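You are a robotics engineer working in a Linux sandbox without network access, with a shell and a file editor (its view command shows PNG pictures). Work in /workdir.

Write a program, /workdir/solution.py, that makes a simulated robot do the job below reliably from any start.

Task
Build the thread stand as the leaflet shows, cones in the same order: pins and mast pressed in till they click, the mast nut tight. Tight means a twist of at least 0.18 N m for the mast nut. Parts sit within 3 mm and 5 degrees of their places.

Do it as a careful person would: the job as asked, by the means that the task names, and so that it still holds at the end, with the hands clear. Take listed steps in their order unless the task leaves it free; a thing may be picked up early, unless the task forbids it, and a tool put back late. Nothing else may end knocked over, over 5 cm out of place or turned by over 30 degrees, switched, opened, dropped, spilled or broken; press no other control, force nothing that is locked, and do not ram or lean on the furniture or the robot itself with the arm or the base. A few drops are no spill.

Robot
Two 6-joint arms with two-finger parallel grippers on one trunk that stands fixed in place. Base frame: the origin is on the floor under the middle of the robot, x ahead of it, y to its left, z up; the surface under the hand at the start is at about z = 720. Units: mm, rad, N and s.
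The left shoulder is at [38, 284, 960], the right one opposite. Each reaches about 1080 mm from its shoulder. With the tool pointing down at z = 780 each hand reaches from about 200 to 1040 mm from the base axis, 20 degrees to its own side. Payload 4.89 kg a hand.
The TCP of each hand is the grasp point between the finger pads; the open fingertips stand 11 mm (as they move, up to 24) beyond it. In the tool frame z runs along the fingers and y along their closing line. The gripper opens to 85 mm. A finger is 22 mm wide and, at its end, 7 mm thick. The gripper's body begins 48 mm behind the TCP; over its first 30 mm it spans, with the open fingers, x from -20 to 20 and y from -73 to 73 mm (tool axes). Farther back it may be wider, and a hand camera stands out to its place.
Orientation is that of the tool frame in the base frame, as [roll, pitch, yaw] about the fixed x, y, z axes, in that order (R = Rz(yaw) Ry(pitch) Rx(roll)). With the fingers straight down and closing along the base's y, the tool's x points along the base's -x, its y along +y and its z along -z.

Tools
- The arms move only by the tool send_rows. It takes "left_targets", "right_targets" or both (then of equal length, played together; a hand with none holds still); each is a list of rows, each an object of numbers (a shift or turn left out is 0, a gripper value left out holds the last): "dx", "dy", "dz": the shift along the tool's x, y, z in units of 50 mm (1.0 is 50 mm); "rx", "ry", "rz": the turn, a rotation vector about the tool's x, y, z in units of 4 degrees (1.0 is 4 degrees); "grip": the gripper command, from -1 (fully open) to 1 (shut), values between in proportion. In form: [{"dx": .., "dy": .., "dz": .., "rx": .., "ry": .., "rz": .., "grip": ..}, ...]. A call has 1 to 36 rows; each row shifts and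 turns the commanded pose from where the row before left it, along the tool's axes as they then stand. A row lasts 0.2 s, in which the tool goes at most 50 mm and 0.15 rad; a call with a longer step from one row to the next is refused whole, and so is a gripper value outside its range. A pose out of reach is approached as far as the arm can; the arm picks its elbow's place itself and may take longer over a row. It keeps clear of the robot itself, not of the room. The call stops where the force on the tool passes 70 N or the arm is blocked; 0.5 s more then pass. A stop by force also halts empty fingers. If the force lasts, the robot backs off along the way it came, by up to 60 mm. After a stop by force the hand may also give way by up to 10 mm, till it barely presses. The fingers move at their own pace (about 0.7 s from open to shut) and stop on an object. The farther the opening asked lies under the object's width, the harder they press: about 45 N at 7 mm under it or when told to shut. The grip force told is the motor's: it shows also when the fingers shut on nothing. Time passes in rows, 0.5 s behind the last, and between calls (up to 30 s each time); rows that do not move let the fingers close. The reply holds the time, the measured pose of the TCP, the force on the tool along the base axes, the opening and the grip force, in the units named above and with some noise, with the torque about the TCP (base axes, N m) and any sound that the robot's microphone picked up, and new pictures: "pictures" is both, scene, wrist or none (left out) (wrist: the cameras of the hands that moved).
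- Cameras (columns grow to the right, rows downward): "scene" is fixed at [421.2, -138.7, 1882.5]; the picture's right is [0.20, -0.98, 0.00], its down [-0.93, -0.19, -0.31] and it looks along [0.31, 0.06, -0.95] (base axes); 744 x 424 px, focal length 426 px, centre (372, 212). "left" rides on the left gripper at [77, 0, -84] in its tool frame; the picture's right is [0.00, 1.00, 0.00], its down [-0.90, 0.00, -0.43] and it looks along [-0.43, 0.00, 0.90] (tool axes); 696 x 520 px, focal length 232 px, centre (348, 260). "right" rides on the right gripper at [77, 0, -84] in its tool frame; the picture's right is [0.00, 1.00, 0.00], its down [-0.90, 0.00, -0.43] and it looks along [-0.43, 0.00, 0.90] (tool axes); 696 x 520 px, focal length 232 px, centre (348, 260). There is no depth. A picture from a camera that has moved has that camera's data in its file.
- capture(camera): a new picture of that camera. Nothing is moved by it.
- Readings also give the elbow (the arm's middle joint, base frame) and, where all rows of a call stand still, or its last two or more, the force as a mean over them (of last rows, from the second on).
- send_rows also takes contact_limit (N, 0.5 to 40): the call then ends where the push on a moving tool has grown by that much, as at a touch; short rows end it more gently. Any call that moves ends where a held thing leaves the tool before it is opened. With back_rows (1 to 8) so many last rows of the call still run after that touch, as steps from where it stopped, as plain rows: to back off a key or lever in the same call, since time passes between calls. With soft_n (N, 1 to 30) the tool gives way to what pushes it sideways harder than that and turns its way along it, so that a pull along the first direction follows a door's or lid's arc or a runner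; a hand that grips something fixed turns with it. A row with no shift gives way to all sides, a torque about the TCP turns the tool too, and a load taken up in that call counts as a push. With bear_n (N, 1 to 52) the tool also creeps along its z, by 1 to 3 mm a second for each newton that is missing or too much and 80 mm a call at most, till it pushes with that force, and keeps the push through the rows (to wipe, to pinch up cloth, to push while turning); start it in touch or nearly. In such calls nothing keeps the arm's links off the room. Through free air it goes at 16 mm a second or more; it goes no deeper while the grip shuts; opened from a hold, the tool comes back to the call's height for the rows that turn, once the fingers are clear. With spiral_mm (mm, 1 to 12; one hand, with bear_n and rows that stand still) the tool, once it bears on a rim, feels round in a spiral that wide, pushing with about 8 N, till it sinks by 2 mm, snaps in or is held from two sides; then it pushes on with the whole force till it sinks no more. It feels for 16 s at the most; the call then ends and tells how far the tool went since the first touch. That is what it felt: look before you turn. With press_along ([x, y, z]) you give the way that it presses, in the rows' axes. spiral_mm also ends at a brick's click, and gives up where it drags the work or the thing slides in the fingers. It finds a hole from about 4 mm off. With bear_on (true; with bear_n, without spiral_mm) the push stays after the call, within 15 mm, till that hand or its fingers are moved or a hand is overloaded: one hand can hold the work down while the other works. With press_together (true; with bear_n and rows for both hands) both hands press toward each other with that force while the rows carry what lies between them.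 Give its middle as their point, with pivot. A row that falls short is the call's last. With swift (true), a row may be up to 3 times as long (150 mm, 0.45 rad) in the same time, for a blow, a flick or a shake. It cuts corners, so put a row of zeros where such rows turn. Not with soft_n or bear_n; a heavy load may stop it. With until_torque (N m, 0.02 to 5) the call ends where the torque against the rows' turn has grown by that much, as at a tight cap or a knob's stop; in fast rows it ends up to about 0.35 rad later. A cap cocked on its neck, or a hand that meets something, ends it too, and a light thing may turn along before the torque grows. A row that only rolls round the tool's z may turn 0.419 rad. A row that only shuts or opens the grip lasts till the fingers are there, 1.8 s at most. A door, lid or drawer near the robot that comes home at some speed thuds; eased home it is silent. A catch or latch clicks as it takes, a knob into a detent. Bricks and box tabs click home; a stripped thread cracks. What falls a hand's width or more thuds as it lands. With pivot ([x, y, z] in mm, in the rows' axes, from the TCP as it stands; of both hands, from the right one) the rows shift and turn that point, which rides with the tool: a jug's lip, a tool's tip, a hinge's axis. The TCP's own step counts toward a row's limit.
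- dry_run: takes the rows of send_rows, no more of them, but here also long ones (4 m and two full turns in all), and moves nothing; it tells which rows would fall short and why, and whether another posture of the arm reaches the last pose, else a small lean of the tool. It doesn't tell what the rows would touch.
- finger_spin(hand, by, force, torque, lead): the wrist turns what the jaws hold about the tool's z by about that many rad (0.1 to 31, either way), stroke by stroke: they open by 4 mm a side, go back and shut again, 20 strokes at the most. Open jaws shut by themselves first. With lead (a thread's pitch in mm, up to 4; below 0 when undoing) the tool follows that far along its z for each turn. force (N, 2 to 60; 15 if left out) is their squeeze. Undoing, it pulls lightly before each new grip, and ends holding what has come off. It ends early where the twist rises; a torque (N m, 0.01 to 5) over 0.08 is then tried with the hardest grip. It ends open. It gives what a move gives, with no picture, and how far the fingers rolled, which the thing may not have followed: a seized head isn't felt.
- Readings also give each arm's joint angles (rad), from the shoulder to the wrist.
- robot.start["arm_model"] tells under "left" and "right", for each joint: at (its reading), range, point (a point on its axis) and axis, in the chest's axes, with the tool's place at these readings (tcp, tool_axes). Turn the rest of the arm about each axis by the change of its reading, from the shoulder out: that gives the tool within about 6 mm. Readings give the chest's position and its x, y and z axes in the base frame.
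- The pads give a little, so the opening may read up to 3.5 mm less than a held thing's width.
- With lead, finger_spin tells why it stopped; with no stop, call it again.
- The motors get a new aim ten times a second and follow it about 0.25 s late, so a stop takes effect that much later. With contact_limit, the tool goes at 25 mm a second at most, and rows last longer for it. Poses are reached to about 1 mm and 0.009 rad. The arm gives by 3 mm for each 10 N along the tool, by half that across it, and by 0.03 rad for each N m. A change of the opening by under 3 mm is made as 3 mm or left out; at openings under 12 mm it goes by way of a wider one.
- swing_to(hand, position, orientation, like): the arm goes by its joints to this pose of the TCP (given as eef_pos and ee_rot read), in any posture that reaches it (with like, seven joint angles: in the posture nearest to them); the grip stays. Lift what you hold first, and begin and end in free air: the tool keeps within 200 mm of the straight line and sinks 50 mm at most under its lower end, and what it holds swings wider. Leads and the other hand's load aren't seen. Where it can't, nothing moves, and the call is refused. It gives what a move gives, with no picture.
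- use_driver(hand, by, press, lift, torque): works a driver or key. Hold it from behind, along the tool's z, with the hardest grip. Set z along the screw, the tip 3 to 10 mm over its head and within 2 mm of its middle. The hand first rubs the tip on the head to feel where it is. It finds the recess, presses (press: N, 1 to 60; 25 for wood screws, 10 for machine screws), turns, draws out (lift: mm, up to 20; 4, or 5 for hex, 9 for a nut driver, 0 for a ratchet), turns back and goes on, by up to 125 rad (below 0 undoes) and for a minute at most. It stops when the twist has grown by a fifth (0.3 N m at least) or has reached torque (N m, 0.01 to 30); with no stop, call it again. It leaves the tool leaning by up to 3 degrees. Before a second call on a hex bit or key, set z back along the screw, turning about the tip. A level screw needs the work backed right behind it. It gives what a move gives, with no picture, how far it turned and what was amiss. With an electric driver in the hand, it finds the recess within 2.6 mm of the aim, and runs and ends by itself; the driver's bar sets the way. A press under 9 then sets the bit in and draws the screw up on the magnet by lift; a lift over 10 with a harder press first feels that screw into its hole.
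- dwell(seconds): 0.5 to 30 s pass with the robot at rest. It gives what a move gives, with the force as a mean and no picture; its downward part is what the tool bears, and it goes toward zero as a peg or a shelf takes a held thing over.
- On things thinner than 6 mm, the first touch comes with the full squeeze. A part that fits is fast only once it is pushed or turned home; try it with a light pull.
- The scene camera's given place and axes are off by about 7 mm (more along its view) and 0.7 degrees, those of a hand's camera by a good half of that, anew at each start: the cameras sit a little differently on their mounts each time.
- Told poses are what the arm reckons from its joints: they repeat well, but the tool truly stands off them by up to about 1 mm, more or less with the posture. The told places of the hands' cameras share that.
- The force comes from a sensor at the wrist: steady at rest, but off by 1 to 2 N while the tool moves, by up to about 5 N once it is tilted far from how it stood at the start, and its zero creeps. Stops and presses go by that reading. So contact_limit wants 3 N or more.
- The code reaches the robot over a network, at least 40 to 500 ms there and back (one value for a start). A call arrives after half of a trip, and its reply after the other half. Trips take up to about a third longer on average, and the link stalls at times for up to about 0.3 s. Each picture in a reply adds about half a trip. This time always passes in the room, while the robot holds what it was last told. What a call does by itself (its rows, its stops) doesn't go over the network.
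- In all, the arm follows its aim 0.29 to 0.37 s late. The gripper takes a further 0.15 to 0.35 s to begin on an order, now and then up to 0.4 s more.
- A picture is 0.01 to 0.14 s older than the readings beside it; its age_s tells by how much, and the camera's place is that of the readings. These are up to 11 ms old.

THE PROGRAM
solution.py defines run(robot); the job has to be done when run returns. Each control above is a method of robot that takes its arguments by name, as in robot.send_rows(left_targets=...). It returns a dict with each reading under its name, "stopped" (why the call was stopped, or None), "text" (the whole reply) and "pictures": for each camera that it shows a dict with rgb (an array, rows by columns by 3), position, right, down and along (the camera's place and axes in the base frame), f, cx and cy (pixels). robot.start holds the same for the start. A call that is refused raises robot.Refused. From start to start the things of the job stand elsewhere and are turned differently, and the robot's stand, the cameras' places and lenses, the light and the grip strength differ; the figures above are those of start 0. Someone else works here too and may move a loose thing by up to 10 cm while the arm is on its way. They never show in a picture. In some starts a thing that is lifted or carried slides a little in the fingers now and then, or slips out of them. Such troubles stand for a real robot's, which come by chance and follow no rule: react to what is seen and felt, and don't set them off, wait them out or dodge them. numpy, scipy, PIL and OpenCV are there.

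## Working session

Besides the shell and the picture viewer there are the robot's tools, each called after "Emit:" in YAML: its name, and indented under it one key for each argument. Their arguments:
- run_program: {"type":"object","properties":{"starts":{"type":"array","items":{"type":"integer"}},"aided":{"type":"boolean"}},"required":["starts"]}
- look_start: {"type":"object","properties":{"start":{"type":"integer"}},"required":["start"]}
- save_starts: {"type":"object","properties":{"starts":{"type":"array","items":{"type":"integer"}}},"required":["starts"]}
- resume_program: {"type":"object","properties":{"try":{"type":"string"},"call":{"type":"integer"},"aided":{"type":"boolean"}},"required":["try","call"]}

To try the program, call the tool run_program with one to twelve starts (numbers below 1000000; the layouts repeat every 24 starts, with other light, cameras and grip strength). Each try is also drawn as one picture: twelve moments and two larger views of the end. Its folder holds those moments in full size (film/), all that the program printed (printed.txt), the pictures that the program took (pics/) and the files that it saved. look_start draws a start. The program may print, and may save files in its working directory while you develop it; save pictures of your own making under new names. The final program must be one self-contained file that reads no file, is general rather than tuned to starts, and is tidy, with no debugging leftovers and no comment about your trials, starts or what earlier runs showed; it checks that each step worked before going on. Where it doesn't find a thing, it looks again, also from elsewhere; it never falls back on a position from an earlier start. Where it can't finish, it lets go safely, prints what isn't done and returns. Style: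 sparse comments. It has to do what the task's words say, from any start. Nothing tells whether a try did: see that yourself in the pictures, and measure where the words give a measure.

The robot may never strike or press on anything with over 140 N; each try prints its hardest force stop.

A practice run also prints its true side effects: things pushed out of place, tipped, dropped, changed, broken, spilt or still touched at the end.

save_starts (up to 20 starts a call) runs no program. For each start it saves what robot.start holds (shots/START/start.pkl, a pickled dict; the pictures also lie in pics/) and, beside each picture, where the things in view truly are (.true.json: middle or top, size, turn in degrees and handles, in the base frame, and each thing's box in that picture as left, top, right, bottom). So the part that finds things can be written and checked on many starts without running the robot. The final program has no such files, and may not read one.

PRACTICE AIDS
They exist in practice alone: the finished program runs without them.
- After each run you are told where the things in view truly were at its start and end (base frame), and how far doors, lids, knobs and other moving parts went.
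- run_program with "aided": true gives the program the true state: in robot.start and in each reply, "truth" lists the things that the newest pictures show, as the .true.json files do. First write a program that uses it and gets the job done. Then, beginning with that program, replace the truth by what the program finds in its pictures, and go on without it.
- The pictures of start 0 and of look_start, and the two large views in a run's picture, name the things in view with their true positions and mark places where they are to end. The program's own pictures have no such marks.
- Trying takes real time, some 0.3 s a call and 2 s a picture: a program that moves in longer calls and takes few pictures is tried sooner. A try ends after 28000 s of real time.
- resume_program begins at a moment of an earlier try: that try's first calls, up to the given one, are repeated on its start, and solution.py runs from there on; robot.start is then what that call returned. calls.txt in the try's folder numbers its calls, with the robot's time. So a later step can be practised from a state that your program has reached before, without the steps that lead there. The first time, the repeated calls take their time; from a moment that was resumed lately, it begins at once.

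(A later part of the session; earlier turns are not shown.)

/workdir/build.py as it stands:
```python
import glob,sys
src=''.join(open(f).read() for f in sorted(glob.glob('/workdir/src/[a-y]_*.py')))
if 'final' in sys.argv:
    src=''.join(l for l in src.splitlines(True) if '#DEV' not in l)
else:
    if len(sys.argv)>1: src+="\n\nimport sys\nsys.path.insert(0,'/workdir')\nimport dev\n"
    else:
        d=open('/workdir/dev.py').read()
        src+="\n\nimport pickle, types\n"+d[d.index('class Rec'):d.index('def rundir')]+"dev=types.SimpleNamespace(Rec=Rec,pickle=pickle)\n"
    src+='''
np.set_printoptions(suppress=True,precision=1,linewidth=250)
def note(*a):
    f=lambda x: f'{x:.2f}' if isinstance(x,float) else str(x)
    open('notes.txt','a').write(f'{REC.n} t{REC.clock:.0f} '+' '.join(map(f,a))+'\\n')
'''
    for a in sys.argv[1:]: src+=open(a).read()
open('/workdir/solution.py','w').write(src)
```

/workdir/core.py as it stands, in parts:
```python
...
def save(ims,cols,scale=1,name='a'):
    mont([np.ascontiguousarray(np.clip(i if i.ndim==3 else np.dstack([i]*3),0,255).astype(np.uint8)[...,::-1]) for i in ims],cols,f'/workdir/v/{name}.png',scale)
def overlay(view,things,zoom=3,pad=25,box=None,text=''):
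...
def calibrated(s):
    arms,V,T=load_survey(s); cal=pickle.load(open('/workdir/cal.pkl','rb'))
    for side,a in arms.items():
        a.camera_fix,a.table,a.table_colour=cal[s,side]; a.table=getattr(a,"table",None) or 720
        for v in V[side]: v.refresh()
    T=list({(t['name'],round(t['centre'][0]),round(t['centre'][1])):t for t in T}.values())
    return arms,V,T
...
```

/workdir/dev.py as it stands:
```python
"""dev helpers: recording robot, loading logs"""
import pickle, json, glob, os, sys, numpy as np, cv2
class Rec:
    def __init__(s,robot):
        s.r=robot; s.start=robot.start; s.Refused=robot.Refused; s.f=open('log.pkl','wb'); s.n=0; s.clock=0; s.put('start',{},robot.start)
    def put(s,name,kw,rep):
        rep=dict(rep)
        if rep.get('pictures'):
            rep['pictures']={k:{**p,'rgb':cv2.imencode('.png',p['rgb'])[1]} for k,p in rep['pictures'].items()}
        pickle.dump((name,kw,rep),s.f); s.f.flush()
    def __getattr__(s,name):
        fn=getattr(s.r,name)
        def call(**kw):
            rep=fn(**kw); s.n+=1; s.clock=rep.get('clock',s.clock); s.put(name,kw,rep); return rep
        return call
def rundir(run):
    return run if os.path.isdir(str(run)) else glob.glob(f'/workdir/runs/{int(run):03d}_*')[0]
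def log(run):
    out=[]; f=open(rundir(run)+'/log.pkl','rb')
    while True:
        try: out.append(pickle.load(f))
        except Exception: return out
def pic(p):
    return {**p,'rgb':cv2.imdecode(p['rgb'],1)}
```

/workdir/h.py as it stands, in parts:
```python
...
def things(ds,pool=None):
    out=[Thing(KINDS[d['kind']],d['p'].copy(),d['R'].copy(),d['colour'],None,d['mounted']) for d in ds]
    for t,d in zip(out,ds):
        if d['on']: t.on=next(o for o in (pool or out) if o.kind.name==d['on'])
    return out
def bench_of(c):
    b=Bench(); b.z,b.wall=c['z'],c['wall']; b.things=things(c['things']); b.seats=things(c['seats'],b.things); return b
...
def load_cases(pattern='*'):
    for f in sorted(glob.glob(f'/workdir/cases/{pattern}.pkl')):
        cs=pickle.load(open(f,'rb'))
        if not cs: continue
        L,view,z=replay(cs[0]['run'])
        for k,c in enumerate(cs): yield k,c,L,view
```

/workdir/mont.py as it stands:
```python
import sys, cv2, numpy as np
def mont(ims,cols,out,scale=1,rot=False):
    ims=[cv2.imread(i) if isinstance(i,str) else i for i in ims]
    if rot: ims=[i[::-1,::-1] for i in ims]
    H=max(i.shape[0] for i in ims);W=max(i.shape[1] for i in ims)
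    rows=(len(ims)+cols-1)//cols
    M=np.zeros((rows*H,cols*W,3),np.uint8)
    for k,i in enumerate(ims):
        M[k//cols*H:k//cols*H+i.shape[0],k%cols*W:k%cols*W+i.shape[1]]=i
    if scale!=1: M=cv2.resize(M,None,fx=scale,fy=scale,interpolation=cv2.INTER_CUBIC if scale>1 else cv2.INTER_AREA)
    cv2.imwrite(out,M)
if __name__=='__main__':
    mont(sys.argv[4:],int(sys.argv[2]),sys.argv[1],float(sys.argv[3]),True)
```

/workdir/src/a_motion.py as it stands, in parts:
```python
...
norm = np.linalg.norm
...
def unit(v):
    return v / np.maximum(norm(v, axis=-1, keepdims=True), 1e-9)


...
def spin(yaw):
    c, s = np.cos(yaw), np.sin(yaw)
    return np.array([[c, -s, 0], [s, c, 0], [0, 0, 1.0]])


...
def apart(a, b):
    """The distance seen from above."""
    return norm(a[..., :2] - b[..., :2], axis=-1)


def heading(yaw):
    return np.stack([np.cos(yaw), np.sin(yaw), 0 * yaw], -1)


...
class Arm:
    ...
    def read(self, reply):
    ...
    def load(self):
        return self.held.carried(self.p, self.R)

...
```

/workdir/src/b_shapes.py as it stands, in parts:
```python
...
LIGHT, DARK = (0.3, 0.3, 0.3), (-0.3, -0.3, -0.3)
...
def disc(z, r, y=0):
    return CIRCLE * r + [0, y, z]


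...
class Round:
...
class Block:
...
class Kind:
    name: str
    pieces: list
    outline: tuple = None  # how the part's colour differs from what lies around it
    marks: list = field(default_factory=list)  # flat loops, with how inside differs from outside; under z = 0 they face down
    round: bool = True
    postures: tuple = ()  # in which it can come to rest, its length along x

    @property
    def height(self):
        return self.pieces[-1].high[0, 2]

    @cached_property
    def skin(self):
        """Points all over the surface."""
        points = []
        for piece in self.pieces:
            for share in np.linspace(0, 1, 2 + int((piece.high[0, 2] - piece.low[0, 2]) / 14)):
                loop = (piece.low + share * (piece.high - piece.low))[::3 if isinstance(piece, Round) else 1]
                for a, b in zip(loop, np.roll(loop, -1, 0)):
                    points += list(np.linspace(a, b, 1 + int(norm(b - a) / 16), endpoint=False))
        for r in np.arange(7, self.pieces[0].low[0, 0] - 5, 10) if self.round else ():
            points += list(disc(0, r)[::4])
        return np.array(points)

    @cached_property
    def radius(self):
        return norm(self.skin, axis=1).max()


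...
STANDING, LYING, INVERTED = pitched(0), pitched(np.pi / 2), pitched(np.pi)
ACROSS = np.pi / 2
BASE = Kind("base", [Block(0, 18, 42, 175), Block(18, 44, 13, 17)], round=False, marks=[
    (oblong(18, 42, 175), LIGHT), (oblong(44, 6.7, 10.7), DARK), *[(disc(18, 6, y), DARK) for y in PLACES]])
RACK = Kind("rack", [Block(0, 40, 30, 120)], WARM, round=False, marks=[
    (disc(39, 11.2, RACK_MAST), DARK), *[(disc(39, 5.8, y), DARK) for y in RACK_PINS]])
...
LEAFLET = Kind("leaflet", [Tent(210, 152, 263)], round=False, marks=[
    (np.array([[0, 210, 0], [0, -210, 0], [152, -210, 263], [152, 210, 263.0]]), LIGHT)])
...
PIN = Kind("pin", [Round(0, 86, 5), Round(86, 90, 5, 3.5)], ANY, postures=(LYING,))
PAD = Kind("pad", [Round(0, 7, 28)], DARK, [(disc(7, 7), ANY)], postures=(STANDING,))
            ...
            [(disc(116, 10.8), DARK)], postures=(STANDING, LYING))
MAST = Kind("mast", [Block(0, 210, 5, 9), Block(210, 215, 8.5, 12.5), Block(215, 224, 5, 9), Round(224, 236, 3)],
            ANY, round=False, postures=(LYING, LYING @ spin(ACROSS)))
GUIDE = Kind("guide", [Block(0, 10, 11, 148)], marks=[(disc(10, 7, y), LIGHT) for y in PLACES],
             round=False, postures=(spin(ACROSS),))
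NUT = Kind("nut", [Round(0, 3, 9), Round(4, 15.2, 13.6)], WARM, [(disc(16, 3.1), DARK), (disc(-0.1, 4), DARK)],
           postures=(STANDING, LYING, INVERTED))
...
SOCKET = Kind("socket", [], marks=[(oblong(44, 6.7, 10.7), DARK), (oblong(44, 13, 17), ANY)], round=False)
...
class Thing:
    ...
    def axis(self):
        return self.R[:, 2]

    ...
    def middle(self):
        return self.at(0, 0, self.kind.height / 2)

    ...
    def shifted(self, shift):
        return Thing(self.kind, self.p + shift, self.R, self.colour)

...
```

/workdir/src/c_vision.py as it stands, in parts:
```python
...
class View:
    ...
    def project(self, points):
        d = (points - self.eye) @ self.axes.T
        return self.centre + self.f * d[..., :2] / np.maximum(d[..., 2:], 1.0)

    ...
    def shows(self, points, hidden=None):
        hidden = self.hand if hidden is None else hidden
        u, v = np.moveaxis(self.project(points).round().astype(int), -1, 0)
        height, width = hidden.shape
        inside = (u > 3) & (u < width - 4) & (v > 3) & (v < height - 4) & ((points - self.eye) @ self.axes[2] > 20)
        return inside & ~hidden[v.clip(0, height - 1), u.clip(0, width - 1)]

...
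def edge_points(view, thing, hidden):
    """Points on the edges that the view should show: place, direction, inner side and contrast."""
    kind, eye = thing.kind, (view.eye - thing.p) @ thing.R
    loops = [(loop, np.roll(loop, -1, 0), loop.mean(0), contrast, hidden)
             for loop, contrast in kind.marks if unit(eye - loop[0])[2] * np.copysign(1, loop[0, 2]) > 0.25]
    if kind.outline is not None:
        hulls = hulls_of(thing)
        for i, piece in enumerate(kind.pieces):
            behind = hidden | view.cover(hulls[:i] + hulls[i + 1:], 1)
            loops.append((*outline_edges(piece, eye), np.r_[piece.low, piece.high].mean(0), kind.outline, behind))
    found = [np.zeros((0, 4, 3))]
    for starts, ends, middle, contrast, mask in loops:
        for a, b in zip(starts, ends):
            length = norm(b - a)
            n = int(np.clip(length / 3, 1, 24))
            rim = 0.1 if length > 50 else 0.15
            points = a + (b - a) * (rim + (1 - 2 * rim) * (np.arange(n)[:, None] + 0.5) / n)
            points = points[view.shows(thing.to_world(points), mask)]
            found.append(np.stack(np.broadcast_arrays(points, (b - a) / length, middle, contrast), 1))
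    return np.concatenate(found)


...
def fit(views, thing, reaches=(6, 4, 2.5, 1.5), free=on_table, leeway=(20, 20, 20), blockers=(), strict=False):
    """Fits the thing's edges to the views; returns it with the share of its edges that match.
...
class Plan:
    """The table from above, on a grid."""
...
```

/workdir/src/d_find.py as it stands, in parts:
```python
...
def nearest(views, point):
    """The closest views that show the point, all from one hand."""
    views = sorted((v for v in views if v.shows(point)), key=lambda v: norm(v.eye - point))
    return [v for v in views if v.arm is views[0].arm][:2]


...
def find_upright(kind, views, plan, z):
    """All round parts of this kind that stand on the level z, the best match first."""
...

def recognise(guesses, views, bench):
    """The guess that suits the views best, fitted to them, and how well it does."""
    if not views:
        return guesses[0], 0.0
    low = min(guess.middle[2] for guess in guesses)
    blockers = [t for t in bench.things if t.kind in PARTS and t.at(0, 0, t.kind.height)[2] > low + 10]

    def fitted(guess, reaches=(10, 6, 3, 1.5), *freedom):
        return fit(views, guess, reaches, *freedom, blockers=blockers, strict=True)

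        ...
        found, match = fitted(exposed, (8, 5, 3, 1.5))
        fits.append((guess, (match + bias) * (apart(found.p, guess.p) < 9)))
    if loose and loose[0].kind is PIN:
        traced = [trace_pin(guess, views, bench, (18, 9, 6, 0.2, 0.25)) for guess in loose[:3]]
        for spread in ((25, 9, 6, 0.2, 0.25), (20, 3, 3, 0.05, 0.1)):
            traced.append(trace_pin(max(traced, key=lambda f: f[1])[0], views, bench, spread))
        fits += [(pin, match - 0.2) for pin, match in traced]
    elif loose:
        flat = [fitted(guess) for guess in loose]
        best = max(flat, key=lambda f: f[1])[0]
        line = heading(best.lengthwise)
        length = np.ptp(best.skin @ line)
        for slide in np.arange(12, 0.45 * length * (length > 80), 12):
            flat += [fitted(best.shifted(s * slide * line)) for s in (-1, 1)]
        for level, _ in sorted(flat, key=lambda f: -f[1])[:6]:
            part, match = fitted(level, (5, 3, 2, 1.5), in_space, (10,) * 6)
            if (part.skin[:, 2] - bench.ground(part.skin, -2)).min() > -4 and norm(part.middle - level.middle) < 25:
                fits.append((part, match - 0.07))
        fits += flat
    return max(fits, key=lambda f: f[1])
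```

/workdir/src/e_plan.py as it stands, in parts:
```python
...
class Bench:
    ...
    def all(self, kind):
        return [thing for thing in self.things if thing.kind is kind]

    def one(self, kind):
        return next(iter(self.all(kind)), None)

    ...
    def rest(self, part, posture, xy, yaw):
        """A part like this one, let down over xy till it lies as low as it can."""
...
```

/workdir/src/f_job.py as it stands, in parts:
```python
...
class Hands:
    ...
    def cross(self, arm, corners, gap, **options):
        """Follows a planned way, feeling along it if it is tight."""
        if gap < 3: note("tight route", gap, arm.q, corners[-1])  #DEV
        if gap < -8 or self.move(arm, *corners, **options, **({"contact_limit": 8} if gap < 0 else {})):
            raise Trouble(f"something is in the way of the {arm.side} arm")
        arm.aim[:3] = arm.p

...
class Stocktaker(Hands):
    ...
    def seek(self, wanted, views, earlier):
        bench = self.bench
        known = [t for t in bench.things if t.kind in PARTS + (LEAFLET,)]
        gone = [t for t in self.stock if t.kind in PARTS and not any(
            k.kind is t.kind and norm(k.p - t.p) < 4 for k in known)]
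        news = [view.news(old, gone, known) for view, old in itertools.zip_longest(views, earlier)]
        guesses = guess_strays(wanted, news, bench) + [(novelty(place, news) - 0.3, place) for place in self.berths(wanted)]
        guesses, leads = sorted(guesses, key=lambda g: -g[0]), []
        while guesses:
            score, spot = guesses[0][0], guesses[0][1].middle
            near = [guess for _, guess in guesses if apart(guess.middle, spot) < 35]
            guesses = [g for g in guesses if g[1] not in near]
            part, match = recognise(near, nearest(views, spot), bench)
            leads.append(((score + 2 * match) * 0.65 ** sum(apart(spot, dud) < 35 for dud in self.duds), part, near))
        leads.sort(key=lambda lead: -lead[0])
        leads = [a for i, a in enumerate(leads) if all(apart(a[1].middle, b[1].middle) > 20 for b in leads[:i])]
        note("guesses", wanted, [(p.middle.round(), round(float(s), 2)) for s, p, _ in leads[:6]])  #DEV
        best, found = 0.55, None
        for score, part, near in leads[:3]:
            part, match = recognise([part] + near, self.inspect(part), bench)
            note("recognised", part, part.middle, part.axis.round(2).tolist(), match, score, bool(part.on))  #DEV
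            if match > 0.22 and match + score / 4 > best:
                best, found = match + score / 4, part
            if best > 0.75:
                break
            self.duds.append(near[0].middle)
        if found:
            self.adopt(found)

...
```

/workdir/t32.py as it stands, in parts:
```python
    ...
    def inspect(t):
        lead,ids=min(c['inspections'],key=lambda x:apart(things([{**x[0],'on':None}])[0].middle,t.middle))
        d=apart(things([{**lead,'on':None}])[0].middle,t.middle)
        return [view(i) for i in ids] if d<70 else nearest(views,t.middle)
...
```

```bash
cd /workdir; tail -n +43 e2.log; cat > t46.py <<'E'
from h import *
import sys
pat,kk=sys.argv[1],int(sys.argv[2]); ims=[]
for k,c,L,view in load_cases(pat):
    if k!=kk: continue
    b=bench_of(c); a=things([{**c['adopted'],'on':None}])[0]; vs=[view(i) for i in c['inspections'][0][1]]
    print(a.middle,a.axis)
    w=Thing(MAST,np.zeros(3)); yaw=np.arctan2(a.axis[1],a.axis[0])
    for po in MAST.postures:
      for turn in (0,np.pi):
        r=[fit(vs,b.rest(w,po,a.middle[:2]+s*a.axis[:2],yaw+turn),(10,6,3,1.5),strict=True) for s in range(-60,61,12)]
        print(turn,' '.join(f'{m:.2f}@{(t.middle-a.middle)@a.axis:.0f}' for t,m in r))
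        if po is MAST.postures[0]: ims+=[overlay(v,[max(r,key=lambda f:f[1])[0]],400,pad=15) for v in vs]
save(ims,3)
E
python t46.py 024_start126 3
```

```text
[517.84  99.7  727.13] [ 0.73 -0.69  0.02]
0 0.28@-62 0.25@-48 0.30@-31 0.39@-25 0.44@-11 0.62@0 0.45@13 0.49@21 0.47@38 0.44@45 0.51@56
3.141592653589793 0.31@-62 0.37@-47 0.39@-33 0.39@-26 0.43@-11 0.48@2 0.41@11 0.39@21 0.33@35 0.35@44 0.37@59
0 0.25@-62 0.23@-49 0.23@-32 0.27@-20 0.31@-13 0.28@-1 0.27@11 0.19@19 0.22@29 0.29@45 0.24@59
3.141592653589793 0.17@-61 0.22@-42 0.24@-30 0.27@-23 0.19@-13 0.25@3 0.25@7 0.24@25 0.27@35 0.22@44 0.22@57
```

View /workdir/v/a.png

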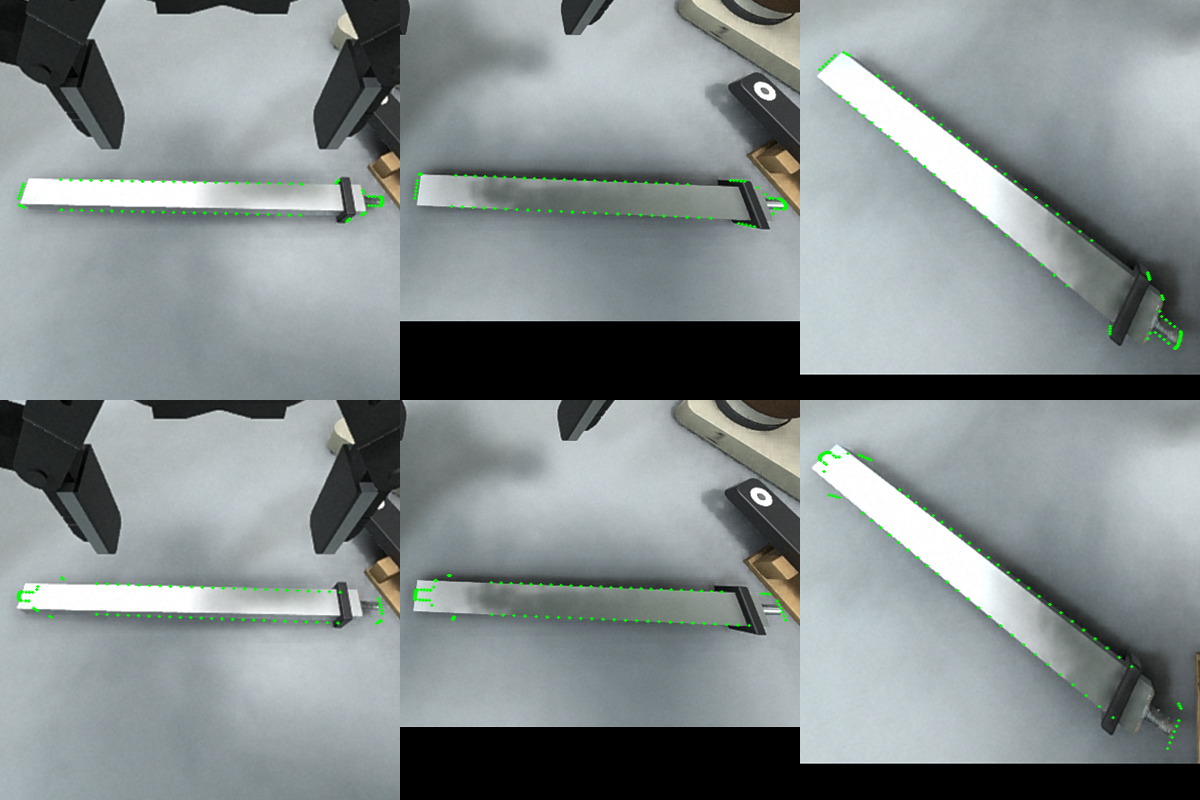

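```bash
cd /workdir; python - <<'E'
def sub(f,a,b):
    s=open(f).read(); assert s.count(a)==1,(f,a,s.count(a)); open(f,'w').write(s.replace(a,b))
B='src/b_shapes.py'; C='src/c_vision.py'
sub(B,'''# flat loops, with how inside differs from outside; under z = 0 they face down''','''# anticlockwise flat loops, with how inside differs from outside''')
sub(B,'''(disc(-0.1, 4), DARK)''','''(disc(0, 4)[::-1], DARK)''')
sub(B,'''MAST = Kind("mast", [Block(0, 210, 5, 9), Block(210, 215, 8.5, 12.5), Block(215, 224, 5, 9), Round(224, 236, 3)],
            ANY, round=False, postures=(LYING, LYING @ spin(ACROSS)))''','''COLLAR = Block(210, 215, 8.5, 12.5)
MAST = Kind("mast", [Block(0, 210, 5, 9), COLLAR, Block(215, 224, 5, 9), Round(224, 236, 3)], ANY,
            [(np.r_[COLLAR.low[[i - 1, i]], COLLAR.high[[i, i - 1]]], DARK) for i in range(4)],
            round=False, postures=(LYING, LYING @ spin(ACROSS)))''')
sub(C,'''if unit(eye - loop[0])[2] * np.copysign(1, loop[0, 2]) > 0.25]''','''if unit(eye - loop[0]) @ unit(np.cross(*np.diff(loop[:3], axis=0))) > 0.25]''')
E
python - <<'E'
import os; os.chdir('/workdir')
from core import *
for k in (BASE,RACK,LEAFLET,PAD,MAST,NUT,SOCKET): print(k.name,[unit(np.cross(*np.diff(l[:3],axis=0))).round(2).tolist() for l,_ in k.marks])
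E
python t46.py 024_start126 3;python t46.py 024_start126 2; python t46.py 024_start128 1; python t46.py 019_start90 0
```

```text
base [[0.0, -0.0, 1.0], [0.0, -0.0, 1.0], [0.0, 0.0, 1.0], [0.0, 0.0, 1.0], [0.0, 0.0, 1.0], [0.0, 0.0, 1.0]]
rack [[0.0, 0.0, 1.0], [0.0, 0.0, 1.0], [0.0, 0.0, 1.0], [0.0, 0.0, 1.0], [0.0, 0.0, 1.0]]
leaflet [[-0.87, 0.0, 0.5]]
pad [[0.0, 0.0, 1.0]]
mast [[0.0, -1.0, 0.0], [1.0, 0.0, 0.0], [0.0, 1.0, -0.0], [-1.0, 0.0, 0.0]]
nut [[0.0, 0.0, 1.0], [0.0, 0.0, -1.0]]
socket [[0.0, -0.0, 1.0], [0.0, -0.0, 1.0]]
[517.84  99.7  727.13] [ 0.73 -0.69  0.02]
0 0.22@-61 0.22@-48 0.23@-35 0.33@-26 0.37@-11 0.61@0 0.42@13 0.40@21 0.44@38 0.46@46 0.44@61
3.141592653589793 0.28@-62 0.31@-48 0.30@-33 0.35@-23 0.33@-14 0.40@2 0.35@11 0.32@21 0.30@35 0.28@44 0.31@59
0 0.20@-62 0.21@-49 0.20@-32 0.25@-20 0.28@-13 0.37@-2 0.27@11 0.14@19 0.20@33 0.28@45 0.22@59
3.141592653589793 0.15@-61 0.18@-42 0.21@-30 0.25@-21 0.21@-14 0.23@3 0.23@7 0.20@23 0.23@35 0.20@44 0.20@57
[ 811.12 -339.96  730.98] [ 0.08 -1.    0.01]
0 0.30@-60 0.30@-47 0.35@-39 0.41@-28 0.41@-16 0.40@-3 0.44@10 0.49@26 0.47@37 0.45@46 0.45@60
3.141592653589793 0.36@-61 0.40@-46 0.37@-38 0.70@-26 0.43@-14 0.41@-1 0.36@14 0.36@26 0.34@37 0.32@48 0.31@59
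0 0.19@-60 0.16@-48 0.21@-33 0.23@-23 0.24@-9 0.22@1 0.20@4 0.18@16 0.18@31 0.20@40 0.16@50
3.141592653589793 0.21@-58 0.24@-46 0.20@-33 0.34@-26 0.24@-14 0.20@0 0.13@9 0.19@22 0.17@36 0.19@47 0.18@58
[ 875.65 -140.24  729.72] [0.64 0.77 0.01]
0 0.15@-62 0.19@-46 0.20@-39 0.21@-25 0.29@-11 0.56@1 0.33@13 0.31@21 0.27@33 0.27@50 0.23@62
3.141592653589793 0.20@-64 0.22@-50 0.21@-36 0.25@-25 0.27@-13 0.28@3 0.23@11 0.19@26 0.19@34 0.20@47 0.19@64
0 0.15@-59 0.14@-46 0.16@-29 0.20@-26 0.39@-13 0.34@-4 0.29@7 0.22@18 0.21@32 0.21@38 0.21@55
3.141592653589793 0.14@-61 0.17@-40 0.19@-35 0.22@-21 0.25@-15 0.32@1 0.30@6 0.26@20 0.24@34 0.24@45 0.19@64
[952.92 -30.5  728.6 ] [0.46 0.89 0.  ]
0 0.17@-55 0.23@-47 0.13@-31 0.26@-26 0.30@-12 0.49@-0 0.23@10 0.21@20 0.23@35 0.22@45 0.19@58
3.141592653589793 0.15@-60 0.15@-48 0.25@-37 0.28@-24 0.24@-10 0.26@1 0.21@12 0.17@19 0.24@35 0.19@46 0.22@58
0 0.15@-57 0.09@-47 0.18@-31 0.21@-21 0.28@-14 0.30@-1 0.20@10 0.18@16 0.11@28 0.10@34 0.17@52
3.141592653589793 0.10@-59 0.14@-45 0.15@-31 0.17@-22 0.15@-7 0.24@2 0.13@9 0.10@21 0.12@38 0.10@46 0.08@58
```

```bash
cd /workdir; python - <<'E'
def sub(f,a,b):
    s=open(f).read(); assert s.count(a)==1,(f,a,s.count(a)); open(f,'w').write(s.replace(a,b))
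D='src/d_find.py'; J='src/f_job.py'
sub(D,'''def recognise(guesses, views, bench):
    """The guess that suits the views best, fitted to them, and how well it does."""''','''def recognise(guesses, views, bench, turns=1):
    """The guess that suits the views best, fitted to them, and how well it does.

    A long part is tried all along its line, in up to that many of the ways in which it may be turned."""''')
sub(D,'''        flat = [fitted(guess) for guess in loose]
        best = max(flat, key=lambda f: f[1])[0]
        line = heading(best.lengthwise)
        length = np.ptp(best.skin @ line)
        for slide in np.arange(12, 0.45 * length * (length > 80), 12):
            flat += [fitted(best.shifted(s * slide * line)) for s in (-1, 1)]
''','''        flat = sorted(map(fitted, loose), key=lambda f: -f[1])
        distinct = [a for i, (a, _) in enumerate(flat) if all(norm(a.R - b.R) > 1 for b, _ in flat[:i])]
        for best in distinct[:turns]:
            line = heading(best.lengthwise)
            length = np.ptp(best.skin @ line)
            for slide in np.arange(9, 0.4 * length * (length > 80), 9):
                flat += [fitted(best.shifted(s * slide * line)) for s in (-1, 1)]
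''')
sub(J,'''recognise([part] + near, self.inspect(part), bench)''','''recognise([part] + near, self.inspect(part), bench, 4)''')
E
export OMP_NUM_THREADS=1; (KIND=mast python t32.py '0[12][09]*' > e1.log 2>&1; KIND=guide python t32.py '0[12][09]*' >> e1.log 2>&1 ) & KIND=mast python t32.py '024*'; wait; cat e1.log; tail -n +43 e2.log
```

```text
120 6  mast [0] leads 2.40@1 2.03@40 1.02@351 0.99@221 0.95@224 rec 0.69@1 t89 ADOPT@0.9 65s
122 3  mast [0] leads 2.27@1 1.08@238 1.00@219 0.98@254 0.96@42 rec 0.91@2 t89 ADOPT@1.6 49s
126 2  mast [0] leads 2.20@26 1.26@341 1.10@221 1.09@365 0.57@178 rec 0.70@26 t90 ADOPT@26.0 53s
126 3  mast [0] leads 2.40@1 1.49@104 0.91@496 0.89@595 0.60@712 rec 0.61@0 t89 ADOPT@0.1 48s
128 1  mast [0] leads 2.11@3 1.94@49 1.80@23 1.17@191 1.00@152 rec 0.57@5 t89 ADOPT@4.7 30s
t90 0  mast [0] leads 2.17@3 1.08@227 1.00@198 0.97@243 0.90@243 rec 0.54@2 t89 ADOPT@1.6 50s
113 4  mast [0] leads 2.20@13 1.08@76 1.02@95 1.00@60 0.84@156 rec 0.46@27 t92 ADOPT@27.1 57s
t95 0  guide [180] leads 2.08@4 1.01@79 0.95@190 rec 0.61@4 t0 ADOPT@4.4 58s
113 5  guide [0] leads 2.64@1 1.40@189 1.31@79 -0.25@244 rec 0.94@1 t0 ADOPT@0.5 47s
113 6  guide [0] leads 2.76@0 1.32@81 1.23@80 -0.15@344 rec 0.97@1 t0 ADOPT@0.9 33s
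113 7  guide [0] leads 2.61@1 1.43@190 1.31@190 -0.30@244 rec 0.99@0 t0 ADOPT@0.3 34s
113 5  guide [0] leads 2.64@1 1.31@79 1.30@189 -0.25@244 rec 0.94@1 t0 ADOPT@0.5 46s
113 6  guide [0] leads 2.76@0 1.32@81 1.24@190 -0.15@344 rec 0.97@1 t0 ADOPT@0.9 46s
113 7  guide [0] leads 2.61@1 1.34@190 1.31@190 -0.30@244 rec 0.99@0 t0 ADOPT@0.3 47s
117 0  pin [72] leads 1.93@23 0.22@305 0.01@126 -0.39@228 rec 0.39@3 t73 ADOPT@3.1 9s
117 1  pin [90] leads 1.66@1 1.49@56 0.98@85 0.27@109 0.13@182 rec 0.72@2 t90 ADOPT@1.8 11s
117 6  pin [90] leads 0.87@6 0.40@51 0.24@285 -0.09@275 -0.17@318 rec 0.48@8 t90 rec 0.18@110 t90 rec 0.26@284 t0 ADOPT@7.7 10s
t99 0  pin [90] leads 1.11@4 0.88@133 -0.23@106 -0.25@286 -0.30@364 rec 0.73@0 t90 ADOPT@0.4 10s
t99 1  pin [90] leads 1.45@9 0.01@226 -0.15@136 -0.21@262 -0.26@76 rec 0.57@1 t90 ADOPT@1.3 12s
t99 2  pin [90] leads 1.08@4 0.85@248 0.35@184 0.12@293 0.08@209 rec 0.70@1 t90 ADOPT@0.8 12s
t99 3  pin [90] leads 1.16@6 0.10@312 -0.07@267 -0.24@149 -0.29@140 rec 0.71@1 t90 ADOPT@0.6 9s
t99 4  pin [90] leads 1.40@1 1.35@52 0.87@105 0.14@144 0.00@185 rec 0.77@1 t90 ADOPT@0.6 11s
```

```bash
cd /workdir; cat > t47.py <<'E'
from h import *
import sys
ims=[]
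for pat,kk in (('020_start113',4),('020_start102',3)):
  for k,c,L,view in load_cases(pat):
    if k!=kk: continue
    b=bench_of(c)
    if c['wanted']['kind']=='mast':
        a=things([{**c['adopted'],'on':None}])[0]; vs=[view(i) for i in c['inspections'][0][1]]
        yaw=np.arctan2(a.axis[1],a.axis[0])
        t,m=recognise([b.rest(a,po,a.middle[:2],yaw+tu) for po in MAST.postures for tu in (0,np.pi)],vs,b,4); print(t.middle,t.axis,m,a.middle,a.axis)
        ims+=[overlay(v,[t],400,pad=15) for v in vs]
    else:
        p=np.array([755,-126,730.]); vs=sorted([view(i) for i in c['views']],key=lambda v:norm(v.eye-p)+1e3*(not v.shows(p)))[:3]
        ims+=[overlay(v,[],400,box=(*v.project(p),90)) for v in vs]; print([(t.p.round(),t.mounted) for t in b.all(PIN)], b.one(BASE).p)
save(ims,3)
E
python t47.py
```

```text
[ 922.97 -315.61  765.75] [ 0.65  0.76 -0.01] 0.5510523355107142 [ 914.92 -324.81  766.1 ] [ 0.65  0.76 -0.  ]
[(array([ 891., -405.,  727.]), False), (array([746., 105., 727.]), True), (array([ 747., -165.,  727.]), True)] [746.17 -30.46 720.59]
```

View /workdir/v/a.png

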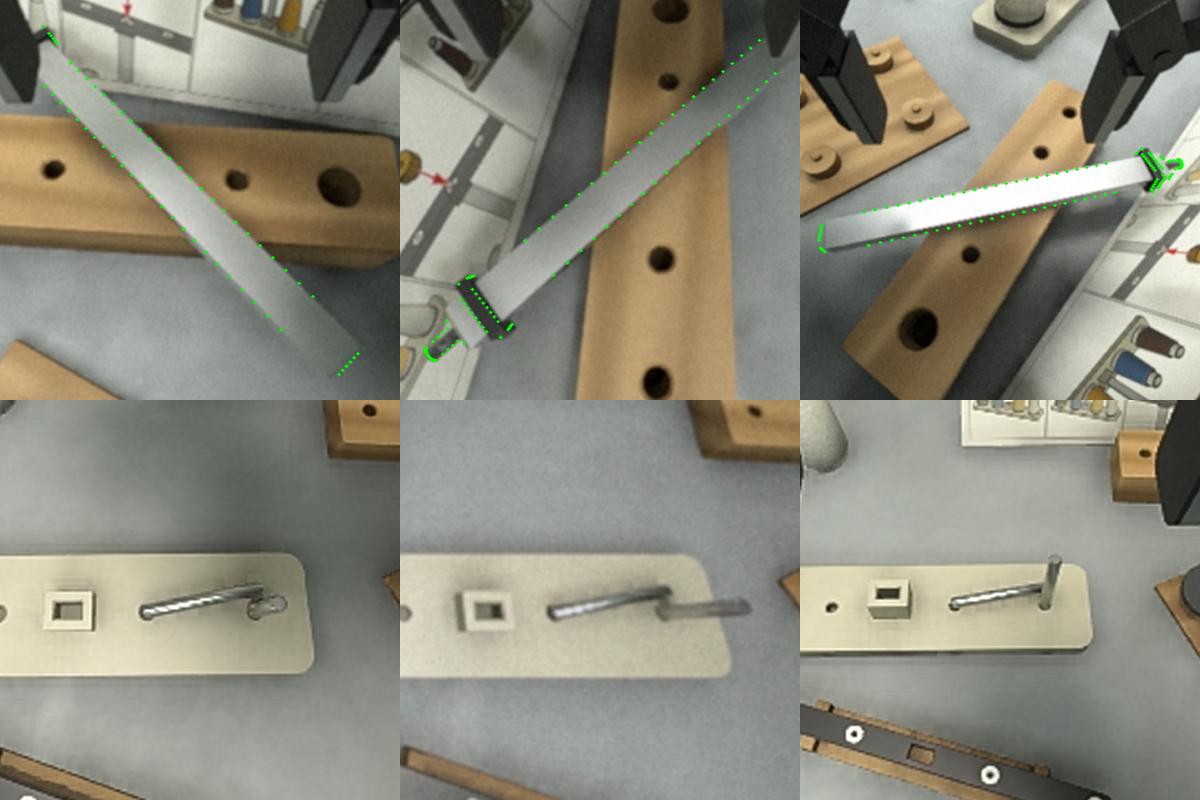

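```bash
cd /workdir; export OMP_NUM_THREADS=1; cat > t48.py <<'E'
from core import *
from multiprocessing import Pool
cv2.setNumThreads(1)
W=pickle.load(open('worlds.pkl','rb'))
def one(s):
    arms,V,T=calibrated(s); views=V['left'][:4]+V['right'][:4]; z=np.mean([a.table for a in arms.values()])
    f=find_upright(NUT,views,Plan(),z); old=W[s-24]['nut'][0][0]
    return f'{s}: '+' '.join(f'{fit(nearest(views,t.p),t)[1]:.2f}@{apart(t.p,old):.1f}' for t in f)
if __name__=='__main__': print(' | '.join(Pool(2).map(one,range(24,48))))
E
python t48.py; timeout 500 python t8.py 0 3 7 13 19 23 | sed 's/([^)]*)//g'
```

```text
24: 0.88@0.0 | 25: 0.83@0.1 | 26: 0.85@0.0 | 27: 0.93@0.1 | 28: 0.91@0.0 | 29: 0.87@0.1 | 30: 0.80@0.1 | 31: 0.91@0.0 | 32: 0.70@0.0 | 33: 0.90@0.1 0.45@235.8 | 34: 0.85@0.0 | 35: 0.78@0.0 | 36: 0.67@0.2 | 37: 0.91@0.1 0.60@604.8 | 38: 0.78@0.0 | 39: 0.87@0.1 | 40: 0.74@0.0 | 41: 0.93@0.1 | 42: 0.91@0.1 | 43: 0.55@0.1 | 44: 0.92@0.1 | 45: 0.90@0.0 | 46: 0.87@0.0 | 47: 0.88@0.0
 0  pir0/1  pir0/1  pir0/1  pir20/2  par0/5  par0/5  par0/5  par0/5  hol0/0  hor0/0  hor10/1  hor40/6  col0/0  col0/0  col30/2  col30/2  mar45/3  gur0/2  nur0/0 23s gap16
 3  pir0/1  pir0/1  pir0/1  pir20/2  par0/5  par0/5  par0/5  par0/5  hol0/0  hor0/0  hol0/0  hol10/1  col0/0  col20/1  col30/2  col40/3  mar45/3  gur0/2  nur0/0 24s gap13
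 7  pir0/1  pir0/1  pir0/1  pir20/2  par0/5  pal0/5  par0/5  par0/5  hol0/0  hol0/0  hol0/0  hol20/2  col0/0  col0/0  col0/0  col20/1  mar45/3  gul0/2  nur0/0 29s gap15
13  pir0/1  pir0/1  pir0/1  pir20/2  par0/5  par0/5  par0/5  par0/5  hol0/0  hol0/1  hor10/1  hol20/1  col-10/1  col20/1  cor30/2  cor50/7  mar45/3  gur0/2  nur0/0 24s gap15
19  pir0/1  pir0/1  pir0/1  pir20/2  par0/5  par0/5  par0/5  par0/5  hol0/0  hol0/0  hol0/0  hor20/1  col0/0  col10/1  col30/2  col50/4  mar45/3  gur10/4  nur0/0 29s gap19
23 DRAG  [guide>[ 631. -130.] 5]  pir20/2  pir-10/2  pir10/2  pir20/2  par0/5  par0/5  par0/5  par10/6  hol0/0  hor0/0  hol0/0  hol40/3  col10/1  col10/1  col20/1  col30/2  mar45/3  gur10/1  nur0/1 32s gap15
```

```bash
cd /workdir; rm -rf old5; cp -r src old5; python build.py; python -c "import ast;ast.parse(open('/workdir/solution.py').read())"; tail -50 solution.py
```

```text
            except Trouble as caught:
                note("TROUBLE", caught)  #DEV
                trouble, self.doubt = caught, True
            if len(self.bench.seats) < left:
                idle, self.doubt = 0, False
            else:
                idle += 1
        return trouble

    def let_go(self):
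        for arm in self.arms:
            try:
                if arm.held:
                    self.get_rid(arm)
                self.park(arm)
            except Trouble as trouble:
                print(f"The {arm.side} hand could not withdraw: {trouble}.")


def run(robot):
    robot = dev.Rec(robot)  #DEV
    global REC; REC = robot  #DEV
    job = Job(robot)
    trouble = job.build()
    job.let_go()
    if job.bench.seats:
        print(f"Not finished: {trouble}. Still to mount: {', '.join(map(str, job.bench.seats))}.")
        robot.capture(camera="scene")  #DEV


import pickle, types
class Rec:
    def __init__(s,robot):
        s.r=robot; s.start=robot.start; s.Refused=robot.Refused; s.f=open('log.pkl','wb'); s.n=0; s.clock=0; s.put('start',{},robot.start)
    def put(s,name,kw,rep):
        rep=dict(rep)
        if rep.get('pictures'):
            rep['pictures']={k:{**p,'rgb':cv2.imencode('.png',p['rgb'])[1]} for k,p in rep['pictures'].items()}
        pickle.dump((name,kw,rep),s.f); s.f.flush()
    def __getattr__(s,name):
        fn=getattr(s.r,name)
        def call(**kw):
            rep=fn(**kw); s.n+=1; s.clock=rep.get('clock',s.clock); s.put(name,kw,rep); return rep
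        return call
dev=types.SimpleNamespace(Rec=Rec,pickle=pickle)

np.set_printoptions(suppress=True,precision=1,linewidth=250)
def note(*a):
    f=lambda x: f'{x:.2f}' if isinstance(x,float) else str(x)
    open('notes.txt','a').write(f'{REC.n} t{REC.clock:.0f} '+' '.join(map(f,a))+'\n')
```

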